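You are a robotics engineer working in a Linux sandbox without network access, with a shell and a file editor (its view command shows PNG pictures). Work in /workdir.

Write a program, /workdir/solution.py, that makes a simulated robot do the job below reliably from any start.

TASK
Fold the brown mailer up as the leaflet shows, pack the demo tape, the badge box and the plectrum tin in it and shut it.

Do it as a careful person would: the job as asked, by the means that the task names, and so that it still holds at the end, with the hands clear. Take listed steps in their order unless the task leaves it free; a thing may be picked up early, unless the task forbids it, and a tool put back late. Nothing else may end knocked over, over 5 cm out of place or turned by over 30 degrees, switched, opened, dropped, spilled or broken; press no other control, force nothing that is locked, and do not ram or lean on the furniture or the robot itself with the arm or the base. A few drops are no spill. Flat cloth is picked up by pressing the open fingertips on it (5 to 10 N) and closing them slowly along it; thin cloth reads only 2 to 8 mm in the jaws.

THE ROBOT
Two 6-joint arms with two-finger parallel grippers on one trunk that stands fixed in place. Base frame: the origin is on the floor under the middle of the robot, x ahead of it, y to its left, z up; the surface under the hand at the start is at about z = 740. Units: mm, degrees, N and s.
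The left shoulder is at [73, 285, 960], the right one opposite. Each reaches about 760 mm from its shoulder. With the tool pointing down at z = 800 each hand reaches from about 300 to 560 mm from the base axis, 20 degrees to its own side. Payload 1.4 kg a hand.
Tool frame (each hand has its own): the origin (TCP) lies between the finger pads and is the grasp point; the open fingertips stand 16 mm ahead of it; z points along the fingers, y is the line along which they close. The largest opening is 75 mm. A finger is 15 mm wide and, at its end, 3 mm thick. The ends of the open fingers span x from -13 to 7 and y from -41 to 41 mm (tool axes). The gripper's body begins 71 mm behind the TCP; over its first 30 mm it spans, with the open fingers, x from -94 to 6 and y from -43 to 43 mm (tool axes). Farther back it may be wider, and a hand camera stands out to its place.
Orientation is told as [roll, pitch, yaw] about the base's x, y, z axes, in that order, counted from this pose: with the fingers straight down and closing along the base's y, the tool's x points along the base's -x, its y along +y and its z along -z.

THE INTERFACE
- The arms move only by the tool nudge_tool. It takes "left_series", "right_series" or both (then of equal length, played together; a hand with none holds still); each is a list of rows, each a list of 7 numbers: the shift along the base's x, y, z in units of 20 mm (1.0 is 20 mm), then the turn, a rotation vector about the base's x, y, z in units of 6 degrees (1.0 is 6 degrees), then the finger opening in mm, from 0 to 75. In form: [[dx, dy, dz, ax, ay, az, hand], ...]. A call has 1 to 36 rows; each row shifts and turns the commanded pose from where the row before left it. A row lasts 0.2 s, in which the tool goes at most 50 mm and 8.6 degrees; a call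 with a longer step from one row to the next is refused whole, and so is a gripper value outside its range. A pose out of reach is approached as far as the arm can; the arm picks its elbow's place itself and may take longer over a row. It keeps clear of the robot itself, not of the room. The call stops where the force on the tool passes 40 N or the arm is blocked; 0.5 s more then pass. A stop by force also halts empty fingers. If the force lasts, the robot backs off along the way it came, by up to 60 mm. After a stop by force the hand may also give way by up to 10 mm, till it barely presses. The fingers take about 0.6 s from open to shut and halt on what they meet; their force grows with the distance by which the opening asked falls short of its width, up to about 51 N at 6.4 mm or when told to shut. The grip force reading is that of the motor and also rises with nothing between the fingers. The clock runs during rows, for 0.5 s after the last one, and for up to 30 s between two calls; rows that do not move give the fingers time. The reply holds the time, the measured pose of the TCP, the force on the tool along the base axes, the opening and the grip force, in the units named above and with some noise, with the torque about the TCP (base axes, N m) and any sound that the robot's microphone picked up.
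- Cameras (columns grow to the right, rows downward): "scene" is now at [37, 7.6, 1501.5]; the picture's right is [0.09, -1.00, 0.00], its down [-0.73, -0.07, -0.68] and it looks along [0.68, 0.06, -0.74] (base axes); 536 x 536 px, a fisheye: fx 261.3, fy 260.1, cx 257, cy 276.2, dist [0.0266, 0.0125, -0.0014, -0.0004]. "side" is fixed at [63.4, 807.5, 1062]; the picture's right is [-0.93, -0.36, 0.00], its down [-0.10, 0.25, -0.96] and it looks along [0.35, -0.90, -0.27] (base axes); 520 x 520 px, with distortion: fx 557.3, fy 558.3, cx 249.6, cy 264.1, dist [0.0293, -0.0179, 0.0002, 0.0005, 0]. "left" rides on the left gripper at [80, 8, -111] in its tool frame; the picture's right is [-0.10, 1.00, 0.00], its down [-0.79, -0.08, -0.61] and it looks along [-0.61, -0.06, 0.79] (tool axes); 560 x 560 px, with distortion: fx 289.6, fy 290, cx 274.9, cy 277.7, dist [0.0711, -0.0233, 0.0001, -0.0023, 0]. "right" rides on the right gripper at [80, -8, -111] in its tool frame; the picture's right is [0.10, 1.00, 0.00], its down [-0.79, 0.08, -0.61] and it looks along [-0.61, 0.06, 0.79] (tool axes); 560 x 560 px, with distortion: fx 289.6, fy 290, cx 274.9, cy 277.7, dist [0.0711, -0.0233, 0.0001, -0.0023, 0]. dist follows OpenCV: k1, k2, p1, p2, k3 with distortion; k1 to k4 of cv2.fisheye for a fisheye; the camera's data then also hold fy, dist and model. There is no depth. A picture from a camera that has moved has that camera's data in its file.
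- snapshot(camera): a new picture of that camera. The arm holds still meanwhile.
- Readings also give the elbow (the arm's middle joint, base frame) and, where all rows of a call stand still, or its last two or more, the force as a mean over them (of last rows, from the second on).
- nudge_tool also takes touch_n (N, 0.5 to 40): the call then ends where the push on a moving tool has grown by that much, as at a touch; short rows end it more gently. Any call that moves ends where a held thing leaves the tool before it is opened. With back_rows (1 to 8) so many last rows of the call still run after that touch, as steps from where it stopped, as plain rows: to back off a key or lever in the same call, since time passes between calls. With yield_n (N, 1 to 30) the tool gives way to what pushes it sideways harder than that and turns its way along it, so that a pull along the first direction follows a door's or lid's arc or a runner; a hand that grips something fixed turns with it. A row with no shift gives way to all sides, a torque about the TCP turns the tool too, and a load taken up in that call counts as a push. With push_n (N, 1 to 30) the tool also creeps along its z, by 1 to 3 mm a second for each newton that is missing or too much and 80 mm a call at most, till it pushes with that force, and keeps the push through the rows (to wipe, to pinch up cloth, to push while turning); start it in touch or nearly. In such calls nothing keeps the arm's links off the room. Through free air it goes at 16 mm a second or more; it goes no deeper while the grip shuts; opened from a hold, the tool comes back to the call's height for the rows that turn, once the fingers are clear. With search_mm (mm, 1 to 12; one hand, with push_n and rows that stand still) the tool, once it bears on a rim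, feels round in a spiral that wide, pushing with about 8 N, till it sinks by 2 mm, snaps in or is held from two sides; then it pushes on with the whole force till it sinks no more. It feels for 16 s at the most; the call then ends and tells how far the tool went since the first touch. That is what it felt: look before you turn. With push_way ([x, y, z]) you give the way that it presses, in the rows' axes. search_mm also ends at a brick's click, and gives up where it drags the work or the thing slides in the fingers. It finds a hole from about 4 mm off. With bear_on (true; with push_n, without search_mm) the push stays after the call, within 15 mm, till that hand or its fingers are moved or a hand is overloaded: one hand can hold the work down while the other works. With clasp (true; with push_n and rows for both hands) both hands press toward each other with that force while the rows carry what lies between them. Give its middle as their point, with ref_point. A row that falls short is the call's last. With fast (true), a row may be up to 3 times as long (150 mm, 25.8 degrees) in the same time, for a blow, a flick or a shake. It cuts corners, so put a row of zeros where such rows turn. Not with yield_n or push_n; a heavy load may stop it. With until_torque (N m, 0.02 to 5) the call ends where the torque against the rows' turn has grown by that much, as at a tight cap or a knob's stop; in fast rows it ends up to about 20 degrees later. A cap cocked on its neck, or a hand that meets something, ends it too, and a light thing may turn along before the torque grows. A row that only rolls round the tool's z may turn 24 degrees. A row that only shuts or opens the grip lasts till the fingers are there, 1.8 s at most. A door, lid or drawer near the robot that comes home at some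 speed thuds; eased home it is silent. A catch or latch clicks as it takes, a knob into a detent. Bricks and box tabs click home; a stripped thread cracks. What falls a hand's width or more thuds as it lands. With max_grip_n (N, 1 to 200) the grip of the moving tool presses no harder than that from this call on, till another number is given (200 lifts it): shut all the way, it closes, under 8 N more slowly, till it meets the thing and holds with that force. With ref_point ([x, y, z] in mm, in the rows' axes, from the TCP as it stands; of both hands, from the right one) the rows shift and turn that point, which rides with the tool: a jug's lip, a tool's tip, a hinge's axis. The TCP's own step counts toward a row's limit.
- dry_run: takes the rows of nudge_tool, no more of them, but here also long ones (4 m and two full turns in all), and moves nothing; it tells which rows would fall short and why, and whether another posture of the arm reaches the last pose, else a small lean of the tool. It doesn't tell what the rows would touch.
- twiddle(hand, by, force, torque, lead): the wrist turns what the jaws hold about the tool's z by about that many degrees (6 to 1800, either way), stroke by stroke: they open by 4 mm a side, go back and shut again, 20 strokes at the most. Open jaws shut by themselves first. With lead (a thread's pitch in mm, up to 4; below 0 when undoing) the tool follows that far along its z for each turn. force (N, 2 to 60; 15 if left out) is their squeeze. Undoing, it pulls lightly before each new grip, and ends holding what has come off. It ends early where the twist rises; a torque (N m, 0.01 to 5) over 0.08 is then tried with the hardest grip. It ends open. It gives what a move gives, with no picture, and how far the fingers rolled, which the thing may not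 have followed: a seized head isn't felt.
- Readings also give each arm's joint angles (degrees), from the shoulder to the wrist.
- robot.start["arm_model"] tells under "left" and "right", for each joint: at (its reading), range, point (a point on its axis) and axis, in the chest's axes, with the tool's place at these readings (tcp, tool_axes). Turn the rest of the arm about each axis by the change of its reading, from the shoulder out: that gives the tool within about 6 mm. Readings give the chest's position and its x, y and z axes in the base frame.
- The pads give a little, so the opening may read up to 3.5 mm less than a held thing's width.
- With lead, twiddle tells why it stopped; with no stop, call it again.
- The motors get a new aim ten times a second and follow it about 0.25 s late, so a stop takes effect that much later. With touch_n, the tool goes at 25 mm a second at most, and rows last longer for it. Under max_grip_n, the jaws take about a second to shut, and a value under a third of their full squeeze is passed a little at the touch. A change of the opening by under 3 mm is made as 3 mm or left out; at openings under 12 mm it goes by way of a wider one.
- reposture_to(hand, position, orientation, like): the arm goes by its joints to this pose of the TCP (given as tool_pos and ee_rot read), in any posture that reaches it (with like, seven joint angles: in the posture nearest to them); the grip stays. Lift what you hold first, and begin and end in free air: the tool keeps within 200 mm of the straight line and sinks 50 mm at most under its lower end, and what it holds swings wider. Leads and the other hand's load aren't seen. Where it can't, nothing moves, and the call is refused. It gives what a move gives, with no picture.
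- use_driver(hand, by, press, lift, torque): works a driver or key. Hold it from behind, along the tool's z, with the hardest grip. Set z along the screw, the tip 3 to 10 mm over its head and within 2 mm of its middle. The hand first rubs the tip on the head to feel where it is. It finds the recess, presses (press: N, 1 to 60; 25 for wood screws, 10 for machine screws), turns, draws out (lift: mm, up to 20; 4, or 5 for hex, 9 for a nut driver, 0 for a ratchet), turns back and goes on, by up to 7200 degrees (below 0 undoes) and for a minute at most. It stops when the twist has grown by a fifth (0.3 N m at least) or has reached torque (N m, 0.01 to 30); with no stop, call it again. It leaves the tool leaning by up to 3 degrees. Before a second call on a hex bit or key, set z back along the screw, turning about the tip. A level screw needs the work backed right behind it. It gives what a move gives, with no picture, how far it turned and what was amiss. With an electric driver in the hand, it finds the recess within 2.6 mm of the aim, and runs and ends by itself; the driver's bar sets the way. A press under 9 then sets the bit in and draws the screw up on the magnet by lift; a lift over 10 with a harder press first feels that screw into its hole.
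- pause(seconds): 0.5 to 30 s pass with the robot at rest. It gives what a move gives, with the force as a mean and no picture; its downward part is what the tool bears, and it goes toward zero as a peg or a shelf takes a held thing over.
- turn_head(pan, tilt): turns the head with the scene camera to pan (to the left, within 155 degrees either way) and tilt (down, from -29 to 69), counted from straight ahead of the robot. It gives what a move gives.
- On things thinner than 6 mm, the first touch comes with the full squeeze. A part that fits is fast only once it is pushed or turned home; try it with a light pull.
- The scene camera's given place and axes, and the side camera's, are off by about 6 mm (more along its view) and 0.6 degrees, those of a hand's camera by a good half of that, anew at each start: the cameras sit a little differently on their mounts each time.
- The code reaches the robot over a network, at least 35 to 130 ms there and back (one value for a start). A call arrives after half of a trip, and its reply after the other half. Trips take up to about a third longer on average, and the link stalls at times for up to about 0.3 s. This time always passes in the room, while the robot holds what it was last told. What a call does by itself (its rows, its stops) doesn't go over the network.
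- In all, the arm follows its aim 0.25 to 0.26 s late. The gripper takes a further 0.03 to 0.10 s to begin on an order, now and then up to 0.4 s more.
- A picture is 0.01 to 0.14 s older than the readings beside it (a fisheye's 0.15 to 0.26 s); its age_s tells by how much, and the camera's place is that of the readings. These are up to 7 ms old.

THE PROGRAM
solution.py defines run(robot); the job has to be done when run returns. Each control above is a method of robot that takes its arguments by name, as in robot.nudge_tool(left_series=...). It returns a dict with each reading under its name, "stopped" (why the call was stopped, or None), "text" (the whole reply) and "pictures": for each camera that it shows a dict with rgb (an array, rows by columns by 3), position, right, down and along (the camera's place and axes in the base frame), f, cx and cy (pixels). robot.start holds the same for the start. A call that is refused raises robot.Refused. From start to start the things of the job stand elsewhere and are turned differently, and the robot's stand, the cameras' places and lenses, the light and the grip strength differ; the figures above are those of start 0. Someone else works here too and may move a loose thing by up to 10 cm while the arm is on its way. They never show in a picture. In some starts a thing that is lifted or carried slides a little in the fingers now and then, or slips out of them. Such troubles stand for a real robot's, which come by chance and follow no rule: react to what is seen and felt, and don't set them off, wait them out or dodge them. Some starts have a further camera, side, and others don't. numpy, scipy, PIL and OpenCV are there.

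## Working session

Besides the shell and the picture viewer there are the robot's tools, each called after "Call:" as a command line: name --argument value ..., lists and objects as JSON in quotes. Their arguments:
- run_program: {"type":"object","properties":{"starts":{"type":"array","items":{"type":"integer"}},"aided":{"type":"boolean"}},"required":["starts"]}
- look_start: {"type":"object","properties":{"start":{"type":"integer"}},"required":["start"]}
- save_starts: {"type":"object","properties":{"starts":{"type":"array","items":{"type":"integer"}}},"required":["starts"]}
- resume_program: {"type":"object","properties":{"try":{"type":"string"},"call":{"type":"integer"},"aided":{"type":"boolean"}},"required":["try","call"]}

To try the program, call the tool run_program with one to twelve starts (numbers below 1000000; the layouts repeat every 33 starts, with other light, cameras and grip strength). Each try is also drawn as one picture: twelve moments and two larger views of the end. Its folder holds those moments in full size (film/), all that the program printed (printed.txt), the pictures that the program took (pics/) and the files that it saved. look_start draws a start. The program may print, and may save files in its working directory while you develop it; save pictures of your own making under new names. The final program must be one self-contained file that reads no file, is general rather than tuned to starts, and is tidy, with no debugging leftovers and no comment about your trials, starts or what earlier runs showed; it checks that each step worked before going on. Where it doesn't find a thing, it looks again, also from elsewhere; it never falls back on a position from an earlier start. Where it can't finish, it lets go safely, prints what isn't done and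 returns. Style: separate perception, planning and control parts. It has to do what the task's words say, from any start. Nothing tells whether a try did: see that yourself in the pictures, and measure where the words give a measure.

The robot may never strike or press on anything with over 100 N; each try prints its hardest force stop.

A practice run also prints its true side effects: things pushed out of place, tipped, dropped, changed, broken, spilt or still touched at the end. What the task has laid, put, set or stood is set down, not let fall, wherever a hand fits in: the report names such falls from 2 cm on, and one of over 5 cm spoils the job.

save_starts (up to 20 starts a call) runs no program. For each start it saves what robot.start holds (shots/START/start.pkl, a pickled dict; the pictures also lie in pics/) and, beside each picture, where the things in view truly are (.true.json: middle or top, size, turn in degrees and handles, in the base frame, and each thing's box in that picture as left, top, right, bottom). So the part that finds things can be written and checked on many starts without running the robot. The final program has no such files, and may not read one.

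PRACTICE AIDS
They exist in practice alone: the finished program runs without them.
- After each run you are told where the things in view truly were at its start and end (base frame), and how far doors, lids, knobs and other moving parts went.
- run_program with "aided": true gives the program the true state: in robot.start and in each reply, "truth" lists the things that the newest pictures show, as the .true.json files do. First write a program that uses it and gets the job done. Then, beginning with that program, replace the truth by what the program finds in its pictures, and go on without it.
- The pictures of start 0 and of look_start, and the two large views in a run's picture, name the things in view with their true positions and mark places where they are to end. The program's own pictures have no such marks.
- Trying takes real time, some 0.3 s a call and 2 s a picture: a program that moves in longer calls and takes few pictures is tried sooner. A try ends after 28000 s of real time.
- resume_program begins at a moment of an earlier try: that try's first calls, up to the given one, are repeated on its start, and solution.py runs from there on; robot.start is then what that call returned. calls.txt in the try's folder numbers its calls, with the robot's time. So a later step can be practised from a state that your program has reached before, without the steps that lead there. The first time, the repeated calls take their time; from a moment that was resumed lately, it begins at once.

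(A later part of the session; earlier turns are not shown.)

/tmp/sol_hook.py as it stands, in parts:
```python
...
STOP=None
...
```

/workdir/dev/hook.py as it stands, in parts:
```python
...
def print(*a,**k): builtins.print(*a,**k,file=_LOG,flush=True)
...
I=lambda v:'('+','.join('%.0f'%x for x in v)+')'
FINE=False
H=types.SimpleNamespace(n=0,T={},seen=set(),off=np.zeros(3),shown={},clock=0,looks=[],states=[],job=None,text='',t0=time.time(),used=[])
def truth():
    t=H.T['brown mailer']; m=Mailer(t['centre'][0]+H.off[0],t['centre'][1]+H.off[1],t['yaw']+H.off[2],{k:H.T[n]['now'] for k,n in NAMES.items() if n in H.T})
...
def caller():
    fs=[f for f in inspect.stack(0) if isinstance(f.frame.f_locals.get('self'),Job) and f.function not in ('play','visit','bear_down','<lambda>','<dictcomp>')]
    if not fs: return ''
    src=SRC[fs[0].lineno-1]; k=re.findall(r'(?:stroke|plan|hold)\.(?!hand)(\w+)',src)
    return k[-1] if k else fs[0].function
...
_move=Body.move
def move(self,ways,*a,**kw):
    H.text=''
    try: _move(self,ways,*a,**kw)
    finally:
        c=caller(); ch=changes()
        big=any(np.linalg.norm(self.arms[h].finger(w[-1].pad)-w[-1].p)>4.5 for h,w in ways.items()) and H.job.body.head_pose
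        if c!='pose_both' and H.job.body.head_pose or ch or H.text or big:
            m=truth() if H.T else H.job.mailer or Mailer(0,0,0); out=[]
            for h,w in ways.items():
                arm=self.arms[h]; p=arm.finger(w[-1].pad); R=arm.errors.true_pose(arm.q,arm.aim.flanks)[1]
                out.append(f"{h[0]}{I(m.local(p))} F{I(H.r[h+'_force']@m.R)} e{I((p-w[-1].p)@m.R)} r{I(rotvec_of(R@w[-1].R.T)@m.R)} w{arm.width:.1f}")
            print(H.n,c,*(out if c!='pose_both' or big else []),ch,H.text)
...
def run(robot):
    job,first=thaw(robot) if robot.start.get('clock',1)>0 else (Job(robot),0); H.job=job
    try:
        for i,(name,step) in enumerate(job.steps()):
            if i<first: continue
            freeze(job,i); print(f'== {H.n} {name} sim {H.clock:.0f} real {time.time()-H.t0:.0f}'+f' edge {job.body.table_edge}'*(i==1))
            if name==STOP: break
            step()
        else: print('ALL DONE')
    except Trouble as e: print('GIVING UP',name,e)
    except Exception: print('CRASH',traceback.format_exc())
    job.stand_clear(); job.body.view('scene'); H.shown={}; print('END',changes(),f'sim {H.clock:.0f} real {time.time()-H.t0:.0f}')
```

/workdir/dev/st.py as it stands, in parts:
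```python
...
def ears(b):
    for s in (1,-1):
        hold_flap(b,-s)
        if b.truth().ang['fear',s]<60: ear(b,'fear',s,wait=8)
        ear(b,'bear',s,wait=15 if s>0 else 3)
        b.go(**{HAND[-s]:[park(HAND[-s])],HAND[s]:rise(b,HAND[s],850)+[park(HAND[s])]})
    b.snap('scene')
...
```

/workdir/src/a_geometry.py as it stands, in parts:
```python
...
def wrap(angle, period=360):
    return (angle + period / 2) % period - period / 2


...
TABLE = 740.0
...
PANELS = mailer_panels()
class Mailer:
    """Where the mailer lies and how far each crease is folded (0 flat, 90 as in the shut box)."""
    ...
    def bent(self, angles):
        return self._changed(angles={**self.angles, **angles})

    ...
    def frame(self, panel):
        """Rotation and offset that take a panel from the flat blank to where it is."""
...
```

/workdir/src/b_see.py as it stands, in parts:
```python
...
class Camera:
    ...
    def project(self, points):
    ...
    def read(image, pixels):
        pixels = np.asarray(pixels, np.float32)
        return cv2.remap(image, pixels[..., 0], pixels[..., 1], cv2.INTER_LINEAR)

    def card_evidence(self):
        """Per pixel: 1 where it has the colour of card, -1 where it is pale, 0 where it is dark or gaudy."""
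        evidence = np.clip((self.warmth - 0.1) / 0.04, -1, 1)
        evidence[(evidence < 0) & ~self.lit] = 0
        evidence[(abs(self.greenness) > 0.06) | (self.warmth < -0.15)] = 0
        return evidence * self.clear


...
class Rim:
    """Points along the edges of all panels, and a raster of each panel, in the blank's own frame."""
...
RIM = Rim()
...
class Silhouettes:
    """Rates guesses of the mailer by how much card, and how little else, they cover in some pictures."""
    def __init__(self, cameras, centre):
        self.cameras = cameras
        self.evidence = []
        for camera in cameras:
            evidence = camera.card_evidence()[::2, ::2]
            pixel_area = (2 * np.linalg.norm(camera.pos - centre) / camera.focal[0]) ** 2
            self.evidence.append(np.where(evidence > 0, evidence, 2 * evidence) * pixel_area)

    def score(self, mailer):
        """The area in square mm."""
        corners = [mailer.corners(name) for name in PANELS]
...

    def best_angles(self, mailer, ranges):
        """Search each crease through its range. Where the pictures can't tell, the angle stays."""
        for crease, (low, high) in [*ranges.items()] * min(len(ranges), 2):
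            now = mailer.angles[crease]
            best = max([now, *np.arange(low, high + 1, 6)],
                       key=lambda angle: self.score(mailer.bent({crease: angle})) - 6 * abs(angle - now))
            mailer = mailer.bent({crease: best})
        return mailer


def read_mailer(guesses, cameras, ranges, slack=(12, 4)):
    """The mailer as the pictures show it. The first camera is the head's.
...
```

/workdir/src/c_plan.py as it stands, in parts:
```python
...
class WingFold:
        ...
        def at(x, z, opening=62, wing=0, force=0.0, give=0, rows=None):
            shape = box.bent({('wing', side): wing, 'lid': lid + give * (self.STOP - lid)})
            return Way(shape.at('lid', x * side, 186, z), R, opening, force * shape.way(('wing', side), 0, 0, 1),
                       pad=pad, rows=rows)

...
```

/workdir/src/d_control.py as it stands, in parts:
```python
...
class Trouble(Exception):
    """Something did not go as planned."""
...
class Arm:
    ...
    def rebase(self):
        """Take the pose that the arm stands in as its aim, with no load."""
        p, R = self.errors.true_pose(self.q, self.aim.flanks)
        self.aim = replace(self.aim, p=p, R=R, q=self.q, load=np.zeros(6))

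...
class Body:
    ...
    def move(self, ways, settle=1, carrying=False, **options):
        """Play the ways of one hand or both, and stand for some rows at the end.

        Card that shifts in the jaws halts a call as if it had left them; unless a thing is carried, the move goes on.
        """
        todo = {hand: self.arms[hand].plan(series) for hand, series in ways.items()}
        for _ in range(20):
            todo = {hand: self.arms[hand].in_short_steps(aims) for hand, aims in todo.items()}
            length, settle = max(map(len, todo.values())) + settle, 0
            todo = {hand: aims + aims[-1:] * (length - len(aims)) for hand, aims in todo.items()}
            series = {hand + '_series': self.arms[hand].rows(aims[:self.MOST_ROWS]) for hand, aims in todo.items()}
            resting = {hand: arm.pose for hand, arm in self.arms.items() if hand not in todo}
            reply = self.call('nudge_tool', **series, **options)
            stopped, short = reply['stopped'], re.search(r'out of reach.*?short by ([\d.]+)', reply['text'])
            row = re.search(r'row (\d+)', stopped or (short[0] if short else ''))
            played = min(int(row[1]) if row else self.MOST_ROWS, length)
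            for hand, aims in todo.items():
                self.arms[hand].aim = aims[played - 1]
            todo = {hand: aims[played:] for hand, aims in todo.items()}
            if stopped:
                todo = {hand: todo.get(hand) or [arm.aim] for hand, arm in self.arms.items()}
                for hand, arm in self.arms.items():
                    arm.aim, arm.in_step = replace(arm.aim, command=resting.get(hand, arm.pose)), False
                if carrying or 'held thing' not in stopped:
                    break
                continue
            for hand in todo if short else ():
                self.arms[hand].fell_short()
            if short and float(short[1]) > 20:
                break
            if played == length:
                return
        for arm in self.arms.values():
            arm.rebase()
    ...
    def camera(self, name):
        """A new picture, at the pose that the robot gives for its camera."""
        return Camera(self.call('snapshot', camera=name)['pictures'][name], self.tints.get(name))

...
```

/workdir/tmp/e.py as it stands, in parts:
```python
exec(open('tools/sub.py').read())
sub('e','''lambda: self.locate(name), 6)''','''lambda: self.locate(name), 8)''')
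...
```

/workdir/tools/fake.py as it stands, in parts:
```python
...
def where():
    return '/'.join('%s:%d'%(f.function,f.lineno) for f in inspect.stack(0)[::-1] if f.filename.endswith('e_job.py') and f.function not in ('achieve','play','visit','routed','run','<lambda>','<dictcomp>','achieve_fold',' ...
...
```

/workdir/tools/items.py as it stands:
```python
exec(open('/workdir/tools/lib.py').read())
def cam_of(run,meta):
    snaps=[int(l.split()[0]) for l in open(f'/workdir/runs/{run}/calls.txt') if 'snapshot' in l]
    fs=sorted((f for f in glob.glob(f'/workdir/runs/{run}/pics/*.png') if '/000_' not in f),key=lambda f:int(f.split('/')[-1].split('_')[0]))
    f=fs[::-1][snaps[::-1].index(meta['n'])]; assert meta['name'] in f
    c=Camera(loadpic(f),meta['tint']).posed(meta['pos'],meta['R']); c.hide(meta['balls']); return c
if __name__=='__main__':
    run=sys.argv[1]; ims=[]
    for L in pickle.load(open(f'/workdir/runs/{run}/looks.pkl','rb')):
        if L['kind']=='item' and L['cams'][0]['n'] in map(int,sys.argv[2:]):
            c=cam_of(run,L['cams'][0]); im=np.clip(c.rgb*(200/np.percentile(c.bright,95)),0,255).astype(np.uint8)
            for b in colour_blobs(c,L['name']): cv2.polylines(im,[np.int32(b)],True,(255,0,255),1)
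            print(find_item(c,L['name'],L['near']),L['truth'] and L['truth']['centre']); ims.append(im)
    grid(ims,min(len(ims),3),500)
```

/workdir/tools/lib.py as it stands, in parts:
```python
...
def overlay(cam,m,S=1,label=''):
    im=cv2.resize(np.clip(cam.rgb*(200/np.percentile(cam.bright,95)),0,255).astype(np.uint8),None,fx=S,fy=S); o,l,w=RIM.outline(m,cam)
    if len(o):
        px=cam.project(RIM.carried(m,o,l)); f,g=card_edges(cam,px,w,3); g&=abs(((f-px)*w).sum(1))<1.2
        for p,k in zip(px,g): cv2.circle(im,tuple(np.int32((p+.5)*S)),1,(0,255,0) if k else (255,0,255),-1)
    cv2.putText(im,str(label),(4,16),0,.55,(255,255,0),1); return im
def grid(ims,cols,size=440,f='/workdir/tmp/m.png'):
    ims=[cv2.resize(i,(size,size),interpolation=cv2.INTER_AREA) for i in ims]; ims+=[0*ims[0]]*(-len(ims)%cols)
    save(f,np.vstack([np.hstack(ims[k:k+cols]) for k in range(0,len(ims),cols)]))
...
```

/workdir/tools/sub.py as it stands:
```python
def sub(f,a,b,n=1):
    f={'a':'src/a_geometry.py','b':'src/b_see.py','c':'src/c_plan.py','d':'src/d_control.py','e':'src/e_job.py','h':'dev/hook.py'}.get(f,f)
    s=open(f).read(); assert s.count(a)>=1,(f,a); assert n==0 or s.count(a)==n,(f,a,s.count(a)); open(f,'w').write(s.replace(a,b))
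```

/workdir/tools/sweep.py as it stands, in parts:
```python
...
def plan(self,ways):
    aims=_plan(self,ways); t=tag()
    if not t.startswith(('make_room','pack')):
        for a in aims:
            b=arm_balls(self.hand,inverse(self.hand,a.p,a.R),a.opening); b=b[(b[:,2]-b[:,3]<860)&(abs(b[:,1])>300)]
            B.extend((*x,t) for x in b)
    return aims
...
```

```bash
cd /workdir; python3 - <<'E'
exec(open("/workdir/tools/items.py").read().rsplit("if __name__",1)[0])
run='104_start49'; ims=[]
for L in pickle.load(open(f'/workdir/runs/{run}/looks.pkl','rb')):
    if L['kind']=='survey' and L['cams'][-1]['n'] in (195,231):
        m=Mailer(*L['truth'])
        for meta in L['cams']:
            c=cam_of(run,meta); p=c.project(m.at('base',0,0,30)); h=90 if meta['name']=='scene' else 170
            im=cv2.getRectSubPix(np.clip(c.rgb*(200/np.percentile(c.bright,95)),0,255).astype(np.uint8),(2*h,2*h),tuple(map(float,p))); ims.append(cv2.resize(im,(440,440),interpolation=cv2.INTER_CUBIC))
grid(ims,3,440)
E
```

```text
(no output)
```

View /workdir/tmp/m.png

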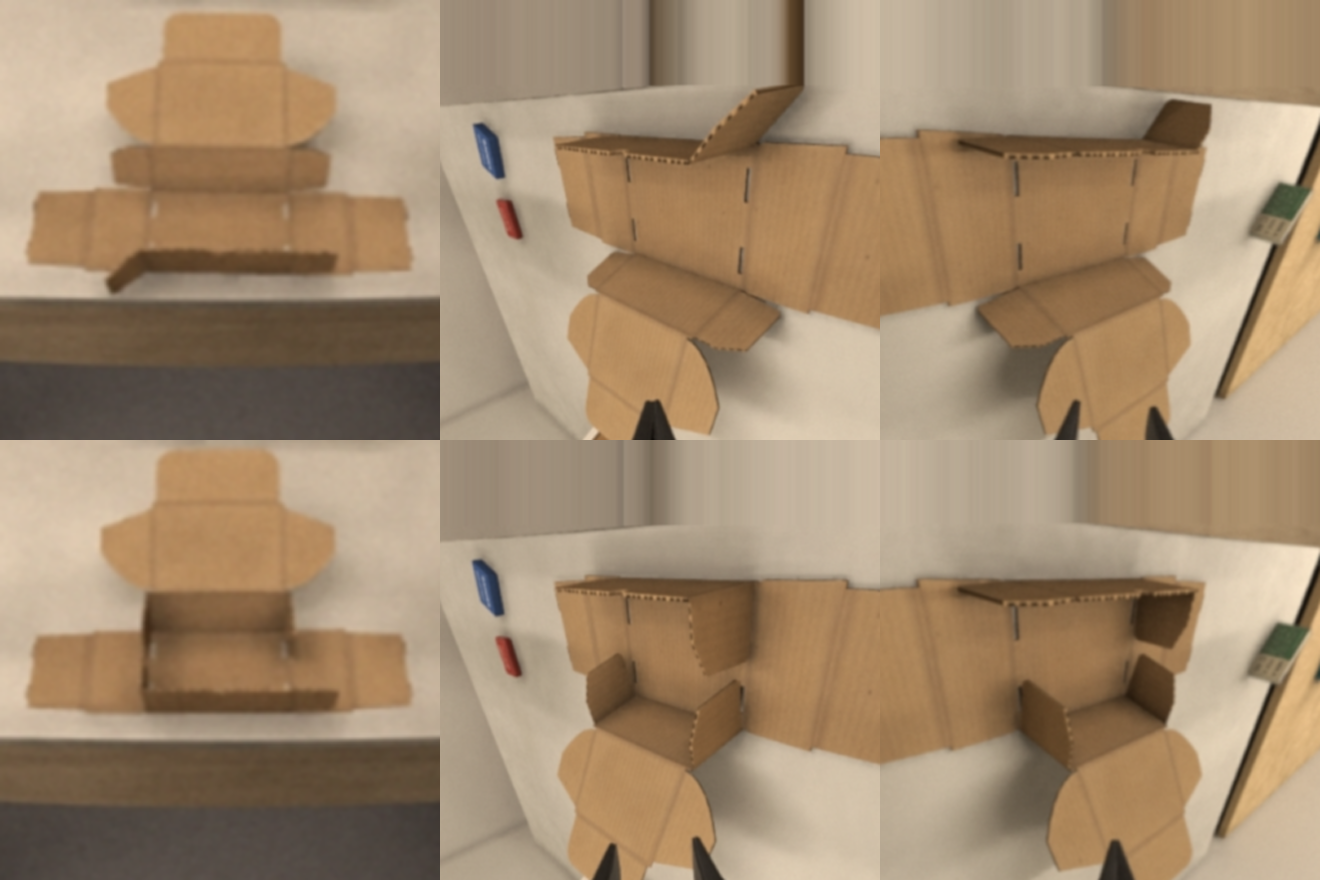

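```bash
cd /workdir; cat > tmp/e1.py <<'E'
exec(open("/workdir/tools/items.py").read().rsplit("if __name__",1)[0])
from multiprocessing import Pool
def slopes(camera):
    shade = cv2.GaussianBlur(np.log(camera.bright + 5), (0, 0), 1.0)
    return [cv2.Sobel(shade, cv2.CV_32F, *order) / 8 * camera.clear for order in ((1, 0), (0, 1))]
def edge(cams,S,m,crease,cap=0.06):
    own=RIM.owners==list(PANELS).index(crease); R,p=m.frame(crease)
    pts=p+RIM.points[own]@R.T; tan=RIM.tangents[own]@R.T
    keep=(pts[:,2]>TABLE+20)&(abs(RIM.points[own][:,0])>95); pts,tan=pts[keep],tan[keep]; out=[]
    for c,(gx,gy) in zip(cams,S):
        px=c.project(pts); t=c.project(pts+tan)-px; t/=np.linalg.norm(t,axis=1,keepdims=True)+1e-9
        g=abs(c.read(gx,px[None])[0]*t[:,1]-c.read(gy,px[None])[0]*t[:,0])
        out.append(np.minimum(g,cap).mean()/cap if len(g) else 0)
    return out
def one(run):
    res=[]
    try: LL=pickle.load(open(f'/workdir/runs/{run}/looks.pkl','rb'))
    except Exception: return res
    for L in LL:
        if L['kind']!='survey' or not L['truth'] or len(L['cams'])<3: continue
        t=Mailer(*L['truth']); g=Mailer(*L['got'])
        if t.angles['back']<50 or t.angles['outer',-1]>20 or abs(wrap(t.yaw+90))>10: continue
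        try: cams=[cam_of(run,k) for k in L['cams']]
        except Exception: continue
        S=[slopes(c) for c in cams]; sil=Silhouettes(cams,g.pos); A=np.arange(-48,109,6)
        for e in [(w+' ear',s) for w in ('front','back') for s in (1,-1)]:
            res.append((run,L['cams'][0]['n'],e,t.angles[e],np.array([edge(cams,S,g.bent({e:a}),e) for a in A]),np.array([sil.score(g.bent({e:a})) for a in A])))
    return res
runs=[r.split('/')[-1] for r in sorted(glob.glob('/workdir/runs/10[0-4]_start*'))]
with Pool(2) as P: R=sum(P.map(one,runs),[])
pickle.dump(R,open('/workdir/tmp/ears.pkl','wb')); print(len(R))
E
time python3 tmp/e1.py; cat > tmp/e2.py <<'E'
import pickle,numpy as np
R=pickle.load(open('/workdir/tmp/ears.pkl','rb')); A=np.arange(-48,109,6)
for wall in ('front ear','back ear'):
  for lo,hi in ((-60,-15),(-15,45),(45,120)):
    X=[r for r in R if r[2][0]==wall and lo<=r[3]<hi]
    if not X: continue
    err=np.array([A[r[4].sum(1).argmax()]-r[3] for r in X])
    mar=np.array([r[4].sum(1)[abs(A-r[3])<=9].max()-r[4].sum(1)[abs(A-r[3])>25].max() for r in X])
    pk=np.array([r[4].sum(1)[abs(A-r[3])<=9].max() for r in X])
    print(wall,lo,hi,len(X),'err',np.percentile(err,[0,5,50,95,100]).round(),'margin',np.percentile(mar,[0,5,50]).round(2),'peak',np.percentile(pk,[0,5,50]).round(2))
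E
python3 tmp/e2.py
```

```text
504
front ear -60 -15 97 err [-6. -5. -3.  2. 31.] margin [-0.22  0.19  1.2 ] peak [1.2  1.55 2.48]
front ear -15 45 4 err [-4. -4. -4. -3. -3.] margin [1.45 1.47 1.59] peak [2.5  2.5  2.53]
front ear 45 120 151 err [-9. -4. -3.  3.  8.] margin [0.49 0.97 1.44] peak [1.82 2.24 2.56]
back ear -15 45 98 err [-13.  -3.   3.   5.   5.] margin [0.88 1.14 1.42] peak [1.9  2.2  2.49]
back ear 45 120 154 err [-9. -3. -2.  4. 10.] margin [0.67 0.78 1.17] peak [2.1  2.21 2.48]
real	0m14.547s
user	0m25.492s
sys	0m0.799s
```

```bash
cd /workdir; cat > tmp/e3.py <<'E'
exec(open("/workdir/tmp/e1.py").read().split("def edge")[0])
def edge(cams,S,m,crease,cap=0.06):
    own=RIM.owners==list(PANELS).index(crease); R,p=m.frame(crease); _,way,dist,_=PANELS[crease]
    own&=RIM.points[:,:2]@way>dist+7
    pts=p+RIM.points[own]@R.T; tan=RIM.tangents[own]@R.T
    if not own.any(): return 0
    w=(pts[:,2]>TABLE+20)*Rim.SPACING; out=0
    for c,(gx,gy) in zip(cams,S):
        px=c.project(pts); t=c.project(pts+tan)-px; t/=np.linalg.norm(t,axis=1,keepdims=True)+1e-9
        g=abs(c.read(gx,px[None])[0]*t[:,1]-c.read(gy,px[None])[0]*t[:,0])
        out+=w@np.minimum(g,cap)/cap
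    return out
RANGES={'front':(0,108),'back':(0,96),'lid':(-72,90),'flap':(0,108)}
for s in (1,-1): RANGES.update({('front ear',s):(-48,108),('back ear',s):(-12,108),('outer',s):(0,96),('top',s):(0,96),('inner',s):(0,120),('wing',s):(-12,108)})
def one(run):
    res=[]
    try: LL=[L for L in pickle.load(open(f'/workdir/runs/{run}/looks.pkl','rb')) if L['kind']=='survey' and L['truth'] and len(L['cams'])==3]
    except Exception: return res
    for L,N in zip(LL,LL[1:]+LL[-1:]):
        t=Mailer(*L['truth']); g=Mailer(*L['got']); todo={*L['ranges'],*N['ranges']}
        if not todo: continue
        try: cams=[cam_of(run,k) for k in L['cams']]
        except Exception: continue
        S=[slopes(c) for c in cams]; sil=Silhouettes(cams,g.pos)
        for e in todo:
            rg=L['ranges'].get(e) or N['ranges'][e]
            A=np.arange(rg[0],rg[1]+1,6)
            res.append((run,L['cams'][0]['n'],e,t.angles[e],A,np.array([edge(cams,S,g.bent({e:a}),e) for a in A]),np.array([sil.score(g.bent({e:a})) for a in A]),e in L['ranges']))
    return res
runs=[r.split('/')[-1] for r in sorted(glob.glob('/workdir/runs/10[0-4]_start*'))]
with Pool(2) as P: R=sum(P.map(one,runs),[])
pickle.dump(R,open('/workdir/tmp/ears.pkl','wb')); print(len(R))
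E
time python3 tmp/e3.py; cat > tmp/e2.py <<'E'
import pickle,numpy as np,collections
R=pickle.load(open('/workdir/tmp/ears.pkl','rb')); G=collections.defaultdict(list)
for r in R:
    if r[4][0]-10<r[3]<r[4][-1]+10: G[r[2] if isinstance(r[2],str) else r[2][0],int(round(r[3]/45)*45)].append(r)
for k in sorted(G):
    X=G[k]; out=[]
    for W in (0,8,15,30):
        err=np.array([max(abs(r[4][(r[6]+W*r[5]-6*abs(r[4]-now)).argmax()]-r[3]) for now in (r[4][0],r[4][-1])) for r in X])
        out.append(f'W{W}: bad {(err>14).sum():3d} p90 {np.percentile(err,90):3.0f}')
    print(f'{k[0]:10}{k[1]:4d} n={len(X):3d}',*out,sep=' | ')
E
python3 tmp/e2.py
```

```text
1461
back         0 n= 32 | W0: bad   0 p90   0 | W8: bad   0 p90   0 | W15: bad   0 p90   0 | W30: bad   0 p90   0
back        90 n=136 | W0: bad   0 p90   3 | W8: bad   0 p90   3 | W15: bad   0 p90   3 | W30: bad   0 p90   3
back ear     0 n= 65 | W0: bad   0 p90   3 | W8: bad   0 p90   4 | W15: bad   0 p90   4 | W30: bad   0 p90   4
back ear    90 n= 64 | W0: bad   3 p90   9 | W8: bad   0 p90   4 | W15: bad   0 p90   4 | W30: bad   0 p90   4
flap         0 n= 29 | W0: bad   0 p90   1 | W8: bad   0 p90   1 | W15: bad   0 p90   1 | W30: bad   0 p90   1
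flap        45 n= 29 | W0: bad   0 p90   3 | W8: bad   0 p90   3 | W15: bad   0 p90   4 | W30: bad   0 p90   4
flap        90 n= 29 | W0: bad  29 p90  18 | W8: bad  26 p90  18 | W15: bad  24 p90  18 | W30: bad  24 p90  18
front        0 n= 32 | W0: bad   0 p90   0 | W8: bad   0 p90   0 | W15: bad   0 p90   0 | W30: bad   0 p90   0
front       90 n= 32 | W0: bad   0 p90   5 | W8: bad   0 p90   1 | W15: bad   0 p90   1 | W30: bad   0 p90   1
front ear  -45 n=128 | W0: bad   0 p90   6 | W8: bad   0 p90   5 | W15: bad   0 p90   5 | W30: bad   0 p90   5
front ear    0 n= 66 | W0: bad  22 p90  42 | W8: bad  20 p90  42 | W15: bad  20 p90  42 | W30: bad  20 p90  42
front ear   90 n= 63 | W0: bad  63 p90  88 | W8: bad   1 p90   4 | W15: bad   1 p90   4 | W30: bad   0 p90   4
inner        0 n= 68 | W0: bad   5 p90   0 | W8: bad   5 p90   0 | W15: bad   5 p90   0 | W30: bad   5 p90   0
inner       90 n= 66 | W0: bad  66 p90  90 | W8: bad  63 p90  57 | W15: bad  63 p90  57 | W30: bad  63 p90  55
lid        -45 n= 61 | W0: bad   0 p90   4 | W8: bad   0 p90   4 | W15: bad   0 p90   4 | W30: bad   0 p90   4
lid          0 n=148 | W0: bad   0 p90   4 | W8: bad   0 p90   4 | W15: bad   0 p90   4 | W30: bad   0 p90   4
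lid         90 n= 29 | W0: bad   0 p90   1 | W8: bad   0 p90   1 | W15: bad   0 p90   1 | W30: bad   0 p90   1
outer        0 n= 68 | W0: bad   0 p90   0 | W8: bad   0 p90   0 | W15: bad   0 p90   0 | W30: bad   0 p90   0
outer       90 n= 66 | W0: bad   0 p90   6 | W8: bad   0 p90   6 | W15: bad   0 p90   6 | W30: bad   0 p90   3
top          0 n= 63 | W0: bad   0 p90   0 | W8: bad   0 p90   0 | W15: bad   0 p90   0 | W30: bad   0 p90   0
top         45 n=  5 | W0: bad   5 p90  30 | W8: bad   5 p90  30 | W15: bad   5 p90  30 | W30: bad   5 p90  30
top         90 n= 66 | W0: bad  64 p90  42 | W8: bad  64 p90  42 | W15: bad  64 p90  42 | W30: bad  64 p90  42
wing         0 n= 58 | W0: bad   0 p90   3 | W8: bad   0 p90   2 | W15: bad   0 p90   2 | W30: bad   0 p90   2
wing        90 n= 58 | W0: bad   0 p90   8 | W8: bad   0 p90   4 | W15: bad   0 p90   4 | W30: bad   0 p90   4
real	0m35.220s
user	1m4.088s
sys	0m1.276s
```

```bash
cd /workdir; python3 - <<'E'
exec(open('tools/sub.py').read())
sub('b',"""        self.evidence = []
        for camera in cameras:
""","""        self.evidence, self.slopes = [], []
        for camera in cameras:
""")
sub('b',"""            self.evidence.append(np.where(evidence > 0, evidence, 2 * evidence) * pixel_area)
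""","""            self.evidence.append(np.where(evidence > 0, evidence, 2 * evidence) * pixel_area)
            shade = cv2.GaussianBlur(np.log(camera.bright + 5), (0, 0), 1.0)
            self.slopes.append(np.dstack(np.gradient(shade)) * camera.clear[..., None])
""")
sub('b',"""    def best_angles(self, mailer, ranges):
        \"\"\"Search each crease through its range. Where the pictures can't tell, the angle stays.\"\"\"
        for crease, (low, high) in [*ranges.items()] * min(len(ranges), 2):
            now = mailer.angles[crease]
            best = max([now, *np.arange(low, high + 1, 6)],
                       key=lambda angle: self.score(mailer.bent({crease: angle})) - 6 * abs(angle - now))
            mailer = mailer.bent({crease: best})
        return mailer
""","""    def contrast(self, mailer, panel):
        \"\"\"So many mm of a raised panel's rim lie on a step in brightness. That tells it from card behind it.\"\"\"
        (R, p), (_, way, crease, _) = mailer.frame(panel), PANELS[panel]
        free = (RIM.owners == list(PANELS).index(panel)) & (RIM.points[:, :2] @ way > crease + 7)
        if not free.any():
            return 0.0
        points, total = p + RIM.points[free] @ R.T, 0.0
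        for camera, slopes in zip(self.cameras, self.slopes):
            pixels = camera.project(points)
            along = camera.project(points + RIM.tangents[free] @ R.T) - pixels
            across = along * (-1, 1) / (np.linalg.norm(along, axis=1, keepdims=True) + 1e-9)
            steps = abs((camera.read(slopes, pixels[None])[0] * across).sum(1))
            total += np.minimum(steps / 0.06, 1) @ (points[:, 2] > TABLE + 20)
        return total * Rim.SPACING

    def best_angles(self, mailer, ranges):
        \"\"\"Search each crease through its range. Where the pictures can't tell, the angle stays.\"\"\"
        def rating(angle):
            shape = mailer.bent({crease: angle})
            return self.score(shape) + 20 * self.contrast(shape, crease) - 6 * abs(angle - mailer.angles[crease])

        for crease, (low, high) in [*ranges.items()] * min(len(ranges), 2):
            mailer = mailer.bent({crease: max([mailer.angles[crease], *np.arange(low, high + 1, 6)], key=rating)})
        return mailer
""")
sub('d',"""        Card that shifts in the jaws halts a call as if it had left them; unless a thing is carried, the move goes on.
        \"\"\"
        todo = {hand: self.arms[hand].plan(series) for hand, series in ways.items()}
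""","""        Card that shifts in the jaws halts a call as if it had left them, and a jolt does so in a hand that bears
        on the work. Unless a thing is carried or the jolts go on, the move is taken up again.
        \"\"\"
        todo, jolts = {hand: self.arms[hand].plan(series) for hand, series in ways.items()}, 0
""")
sub('d',"""                if carrying or 'held thing' not in stopped:
                    break
""","""                jolt = any(f'{hand} hand): the force' in stopped and arm.aim.load.any()
                           for hand, arm in self.arms.items())
                jolts += jolt
                if carrying or jolts > 2 or not (jolt or 'held thing' in stopped):
                    break
""")
sub('h',"""    H.text=''
    try: _move(self,ways,*a,**kw)
""","""    H.text=''
    if CHAOS and caller() not in ('pose_both','drag','back_out','look','locate','seen_after','find_bearings'): H.left-=1
    chaos=CHAOS and H.left==0
    if chaos: H.left=-1; share=H.rng.uniform(); ways={h:w[:1+int(share*len(w))] for h,w in ways.items()}
    try:
        _move(self,ways,*a,**kw)
        if chaos:
            for arm in self.arms.values(): arm.rebase()
            raise Trouble('CHAOS in %s %.1f'%(caller(),share))
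""")
sub('h',"FINE=False\n","FINE=False\nCHAOS=0\n")
sub('h',"""            if name==STOP: break
""","""            if name==STOP: break
            if i==first: H.rng=np.random.default_rng(int(abs(robot.start['left_tool_pos'][0]*robot.start['right_tool_pos'][1])))
            H.left=int(H.rng.integers(3,16)) if i>1 and H.rng.uniform()<(CHAOS if name!='shut the lid' else 2*CHAOS) else -1
""")
E
cat mk.sh; cat > tmp/e4.py <<'E'
exec(open("/workdir/tools/items.py").read().rsplit("if __name__",1)[0])
from multiprocessing import Pool
def one(run):
    res=[]
    try: LL=[L for L in pickle.load(open(f'/workdir/runs/{run}/looks.pkl','rb')) if L['kind']=='survey' and L['truth'] and len(L['cams'])==3 and L['ranges']]
    except Exception: return res
    for L in LL:
        t=Mailer(*L['truth'])
        try: cams=[cam_of(run,k) for k in L['cams']]
        except Exception: continue
        G=[Mailer(*g) for g in L['guesses']]
        for order,gs in (('as is',G),('prior',[g for g in G if not g.angles['base']][::-1])):
            t0=time.time(); f=read_mailer(gs,cams,L['ranges']); m=f.mailer
            res.append((order,run,L['cams'][0]['n'],round(f.share,2),round(np.linalg.norm((m.pos-t.pos)[:2])),{k:(round(t.angles[k]),round(m.angles[k])) for k in L['ranges'] if abs(m.angles[k]-t.angles[k])>10},time.time()-t0))
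    return res
runs=[r.split('/')[-1] for r in sorted(glob.glob('/workdir/runs/10[2-4]_start*'))]
with Pool(2) as P: R=sum(P.map(one,runs),[])
print(len(R),max(r[-1] for r in R))
for o in ('as is','prior'):
    X=[r for r in R if r[0]==o and (r[3]<.7 or r[4]>5 or any(k[0] not in ('top','inner') for k in r[5]))]; print(o,len(X))
    for r in X[:25]: print(*r[1:-1])
E
time python3 tmp/e4.py
```

```text
# usage: sh mk.sh [FIX=True STOP=None RESUME=None ...]   |   sh mk.sh final
cd /workdir; cat src/[a-e]_*.py > solution.py
if [ "$1" != final ]; then cat dev/hook.py >> solution.py; printf 'FIX=True\nSTOP=None\nRESUME=None\n' >> solution.py; for a in "$@"; do echo "$a" >> solution.py; done; fi
python3 -m py_compile solution.py; wc -l solution.py
510 0.6295819282531738
as is 23
102_start34 452 1.0 1 {'flap': (90, 108)}
102_start38 434 1.0 1 {'flap': (90, 108)}
102_start39 541 1.0 1 {'flap': (91, 108)}
102_start41 454 1.0 2 {'flap': (91, 108)}
102_start43 478 1.0 2 {'flap': (90, 108)}
102_start44 513 1.0 1 {'flap': (91, 108)}
102_start45 477 1.0 1 {'flap': (90, 108)}
103_start42 449 1.0 2 {'flap': (90, 108)}
103_start46 443 1.0 2 {'flap': (90, 108)}
103_start47 455 1.0 1 {'flap': (91, 108)}
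103_start48 450 1.0 2 {'flap': (90, 108)}
103_start50 475 0.99 1 {'flap': (91, 108)}
103_start51 452 0.99 2 {'flap': (91, 108)}
103_start52 151 0.77 3 {('front ear', -1): (-38, -49)}
103_start52 217 0.67 3 {}
103_start52 238 0.68 3 {('front ear', -1): (88, -38)}
104_start53 463 0.99 1 {'flap': (91, 108)}
104_start54 464 1.0 1 {'flap': (90, 108)}
104_start55 449 1.0 1 {'flap': (90, 108)}
104_start56 450 0.99 1 {'flap': (90, 108)}
104_start57 476 1.0 1 {'flap': (91, 108)}
104_start58 507 1.0 2 {'flap': (91, 108)}
104_start60 451 1.0 2 {'flap': (91, 108)}
prior 28
102_start34 452 1.0 1 {'flap': (90, 108)}
102_start38 434 1.0 1 {'flap': (90, 108)}
102_start39 541 1.0 1 {'flap': (91, 108)}
102_start41 454 1.0 2 {'flap': (91, 108)}
102_start43 478 1.0 2 {'flap': (90, 108)}
102_start44 513 1.0 1 {'flap': (91, 108)}
102_start45 477 1.0 1 {'flap': (90, 108)}
103_start42 449 1.0 2 {'flap': (90, 108)}
103_start46 443 1.0 2 {'flap': (90, 108)}
103_start47 455 1.0 1 {'flap': (91, 108)}
103_start48 450 1.0 2 {'flap': (90, 108)}
103_start49 220 0.93 1 {('front ear', -1): (87, 77)}
103_start50 226 0.92 1 {('front ear', -1): (88, 75)}
103_start50 475 0.99 1 {'flap': (91, 108)}
103_start51 452 0.99 2 {'flap': (91, 108)}
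103_start52 151 0.77 3 {('front ear', -1): (-38, -48)}
103_start52 217 0.66 3 {}
103_start52 238 0.68 3 {('front ear', -1): (88, -38)}
103_start52 462 1.0 1 {'flap': (90, 102)}
104_start53 463 0.99 1 {'flap': (91, 108)}
104_start54 464 1.0 1 {'flap': (90, 108)}
104_start55 449 1.0 1 {'flap': (90, 108)}
104_start56 450 0.98 1 {'flap': (90, 108)}
104_start57 260 0.92 1 {('front ear', -1): (88, 76)}
104_start57 476 1.0 1 {'flap': (91, 108)}
real	2m0.163s
user	3m47.612s
sys	0m1.168s
```

```bash
cd /workdir; grep -E "SURVEY|CAL|^==" runs/103_start52/log.txt | cut -c1-200 | head -30; python3 - <<'E'
exec(open("/workdir/tools/items.py").read().rsplit("if __name__",1)[0])
run='103_start52'; ims=[]
for L in pickle.load(open(f'/workdir/runs/{run}/looks.pkl','rb')):
    if L['kind']=='survey' and L['cams'][0]['n'] in (238,):
        m=Mailer(*L['got']); cams=[cam_of(run,k) for k in L['cams']]
        for c in cams:
            ims.append(overlay(c,m,1)); 
        for c in cams:
            ims.append(np.dstack([128+127*c.card_evidence()]*3).astype(np.uint8))
        s=Silhouettes(cams,m.pos); e=('front ear',-1)
        for a in range(-48,109,12): print(a,round(s.score(m.bent({e:a}))),round(s.contrast(m.bent({e:a}),e)))
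        print([c.tint for c in cams])
grid(ims,3,440)
E
```

```text
== 0 find the mailer sim 0 real 0
60 CAL 6 [9.6 4.1 0. ] left [-0.2  0.  -0.3 -0.3  0.4 -4.3] [ 4.8 -1.4 -1.8] right [-0.3  0.1 -0.  -1.2 -2.8 -1.1] [ 7.5 -1.3 -3.3]
== 60 make room for it sim 84 real 108 edge 314
109 SURVEY 618/674=0.92 0.1s d (-0,-0,1)  
== 109 fold the front wall sim 175 real 230
119 SURVEY 547/568=0.96 0.2s d (-2,-0,1)  
127 SURVEY 500/519=0.96 0.2s d (-3,0,1)  
153 SURVEY 569/578=0.98 0.2s d (-3,-1,0) front-0 fear++1 fear-+13  
== 153 fold the back wall sim 259 real 358
180 SURVEY 665/693=0.96 0.2s d (-3,0,0) back-1 lid+0 fear-+13  
== 180 turn the right ears in sim 309 real 473
189 SURVEY 696/750=0.93 0.2s d (-2,1,1) fear-+13  
198 SURVEY 471/554=0.85 0.2s d (-2,-1,1) fear-+13  
219 SURVEY 479/532=0.90 0.3s d (-2,-1,1) fear++1 bear++3 fear-+13  
== 219 turn the left ears in sim 404 real 660
240 SURVEY 505/538=0.94 0.2s d (-3,-1,1) fear-+2 bear-+4  
== 240 roll the left wall sim 458 real 758
249 SURVEY 827/909=0.91 0.2s d (-2,-1,1)  
271 SURVEY 800/871=0.92 0.3s d (-2,-1,1) back+0 outer-+0 top--1 inner-+1  
== 271 roll the right wall sim 518 real 850
293 SURVEY 806/832=0.97 0.3s d (-1,1,1) back+0 outer+-0 top+-1 inner++0  
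== 293 pack the badge box sim 561 real 909
302 SURVEY 791/808=0.98 0.2s d (-1,0,1)  
326 SURVEY 802/830=0.97 0.2s d (-1,0,0)  
== 329 pack the plectrum tin sim 625 real 975
345 SURVEY 802/821=0.98 0.2s d (-1,0,0)  
== 348 pack the demo tape sim 663 real 1017
365 SURVEY 797/806=0.99 0.2s d (-1,1,0)  
== 368 fold the left wing sim 709 real 1066
383 SURVEY 810/860=0.94 0.2s d (-1,-0,0) lid-0  
-48 337370 50
-36 337181 56
-24 336259 65
-12 334797 98
0 334011 100
12 334013 56
24 334003 56
36 334003 46
48 334003 57
60 334003 80
72 334003 138
84 334003 191
96 334003 132
108 334003 86
[(np.float32(0.076966695), np.float32(0.009491705)), array([0.1, 0. ], dtype=float32), array([0.1, 0. ], dtype=float32)]
```

View /workdir/tmp/m.png

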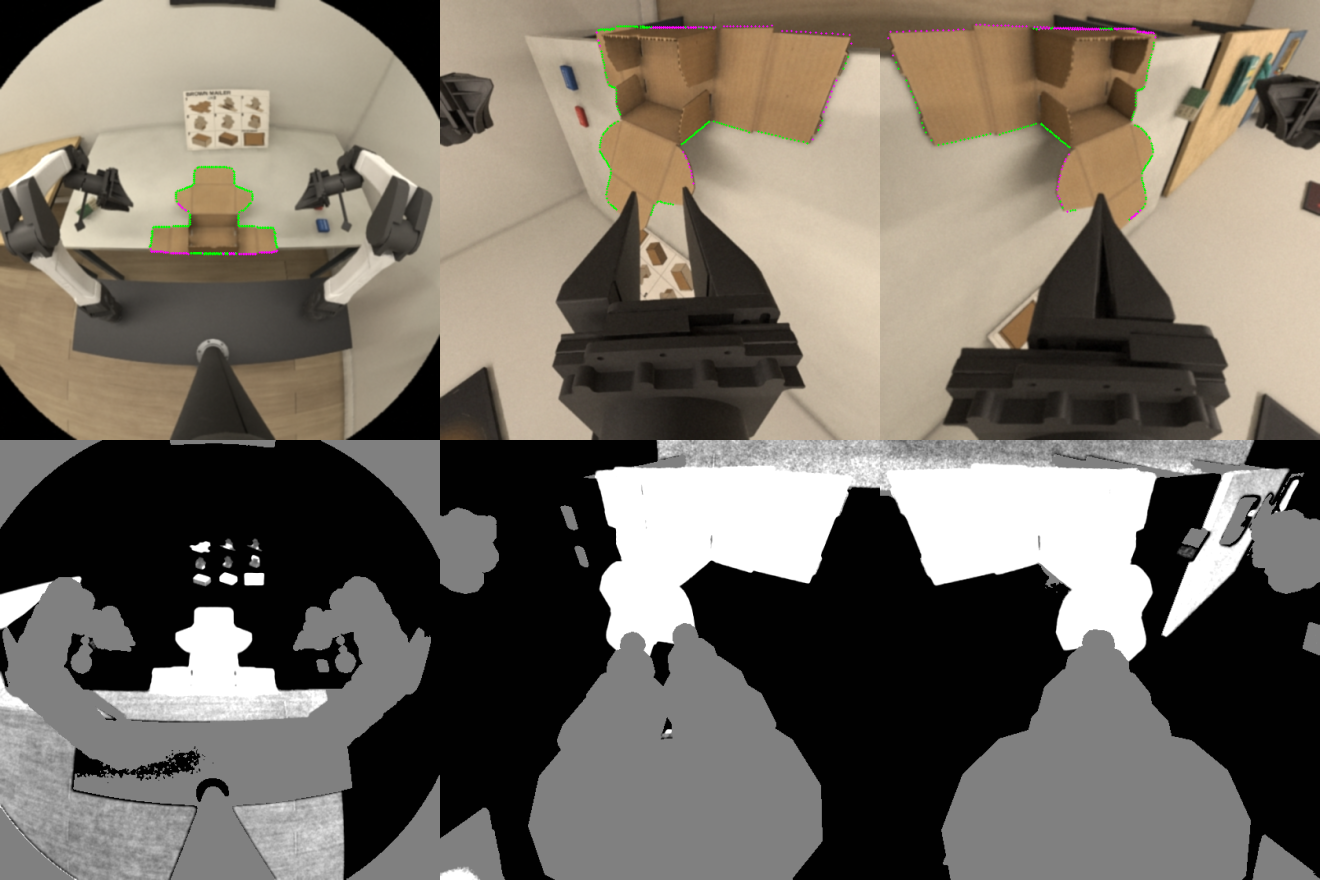

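```bash
cd /workdir; python3 tools/fake.py 99 3 | tail -5; sh mk.sh FIX=False CHAOS=0.45
```

```text
fold the left wing 692 260 16.6
fold the right wing 727 273 16.9
fold the tuck flap 764 288 17.2
shut the lid 809 308 17.6
start 3 809
2515 solution.py
```

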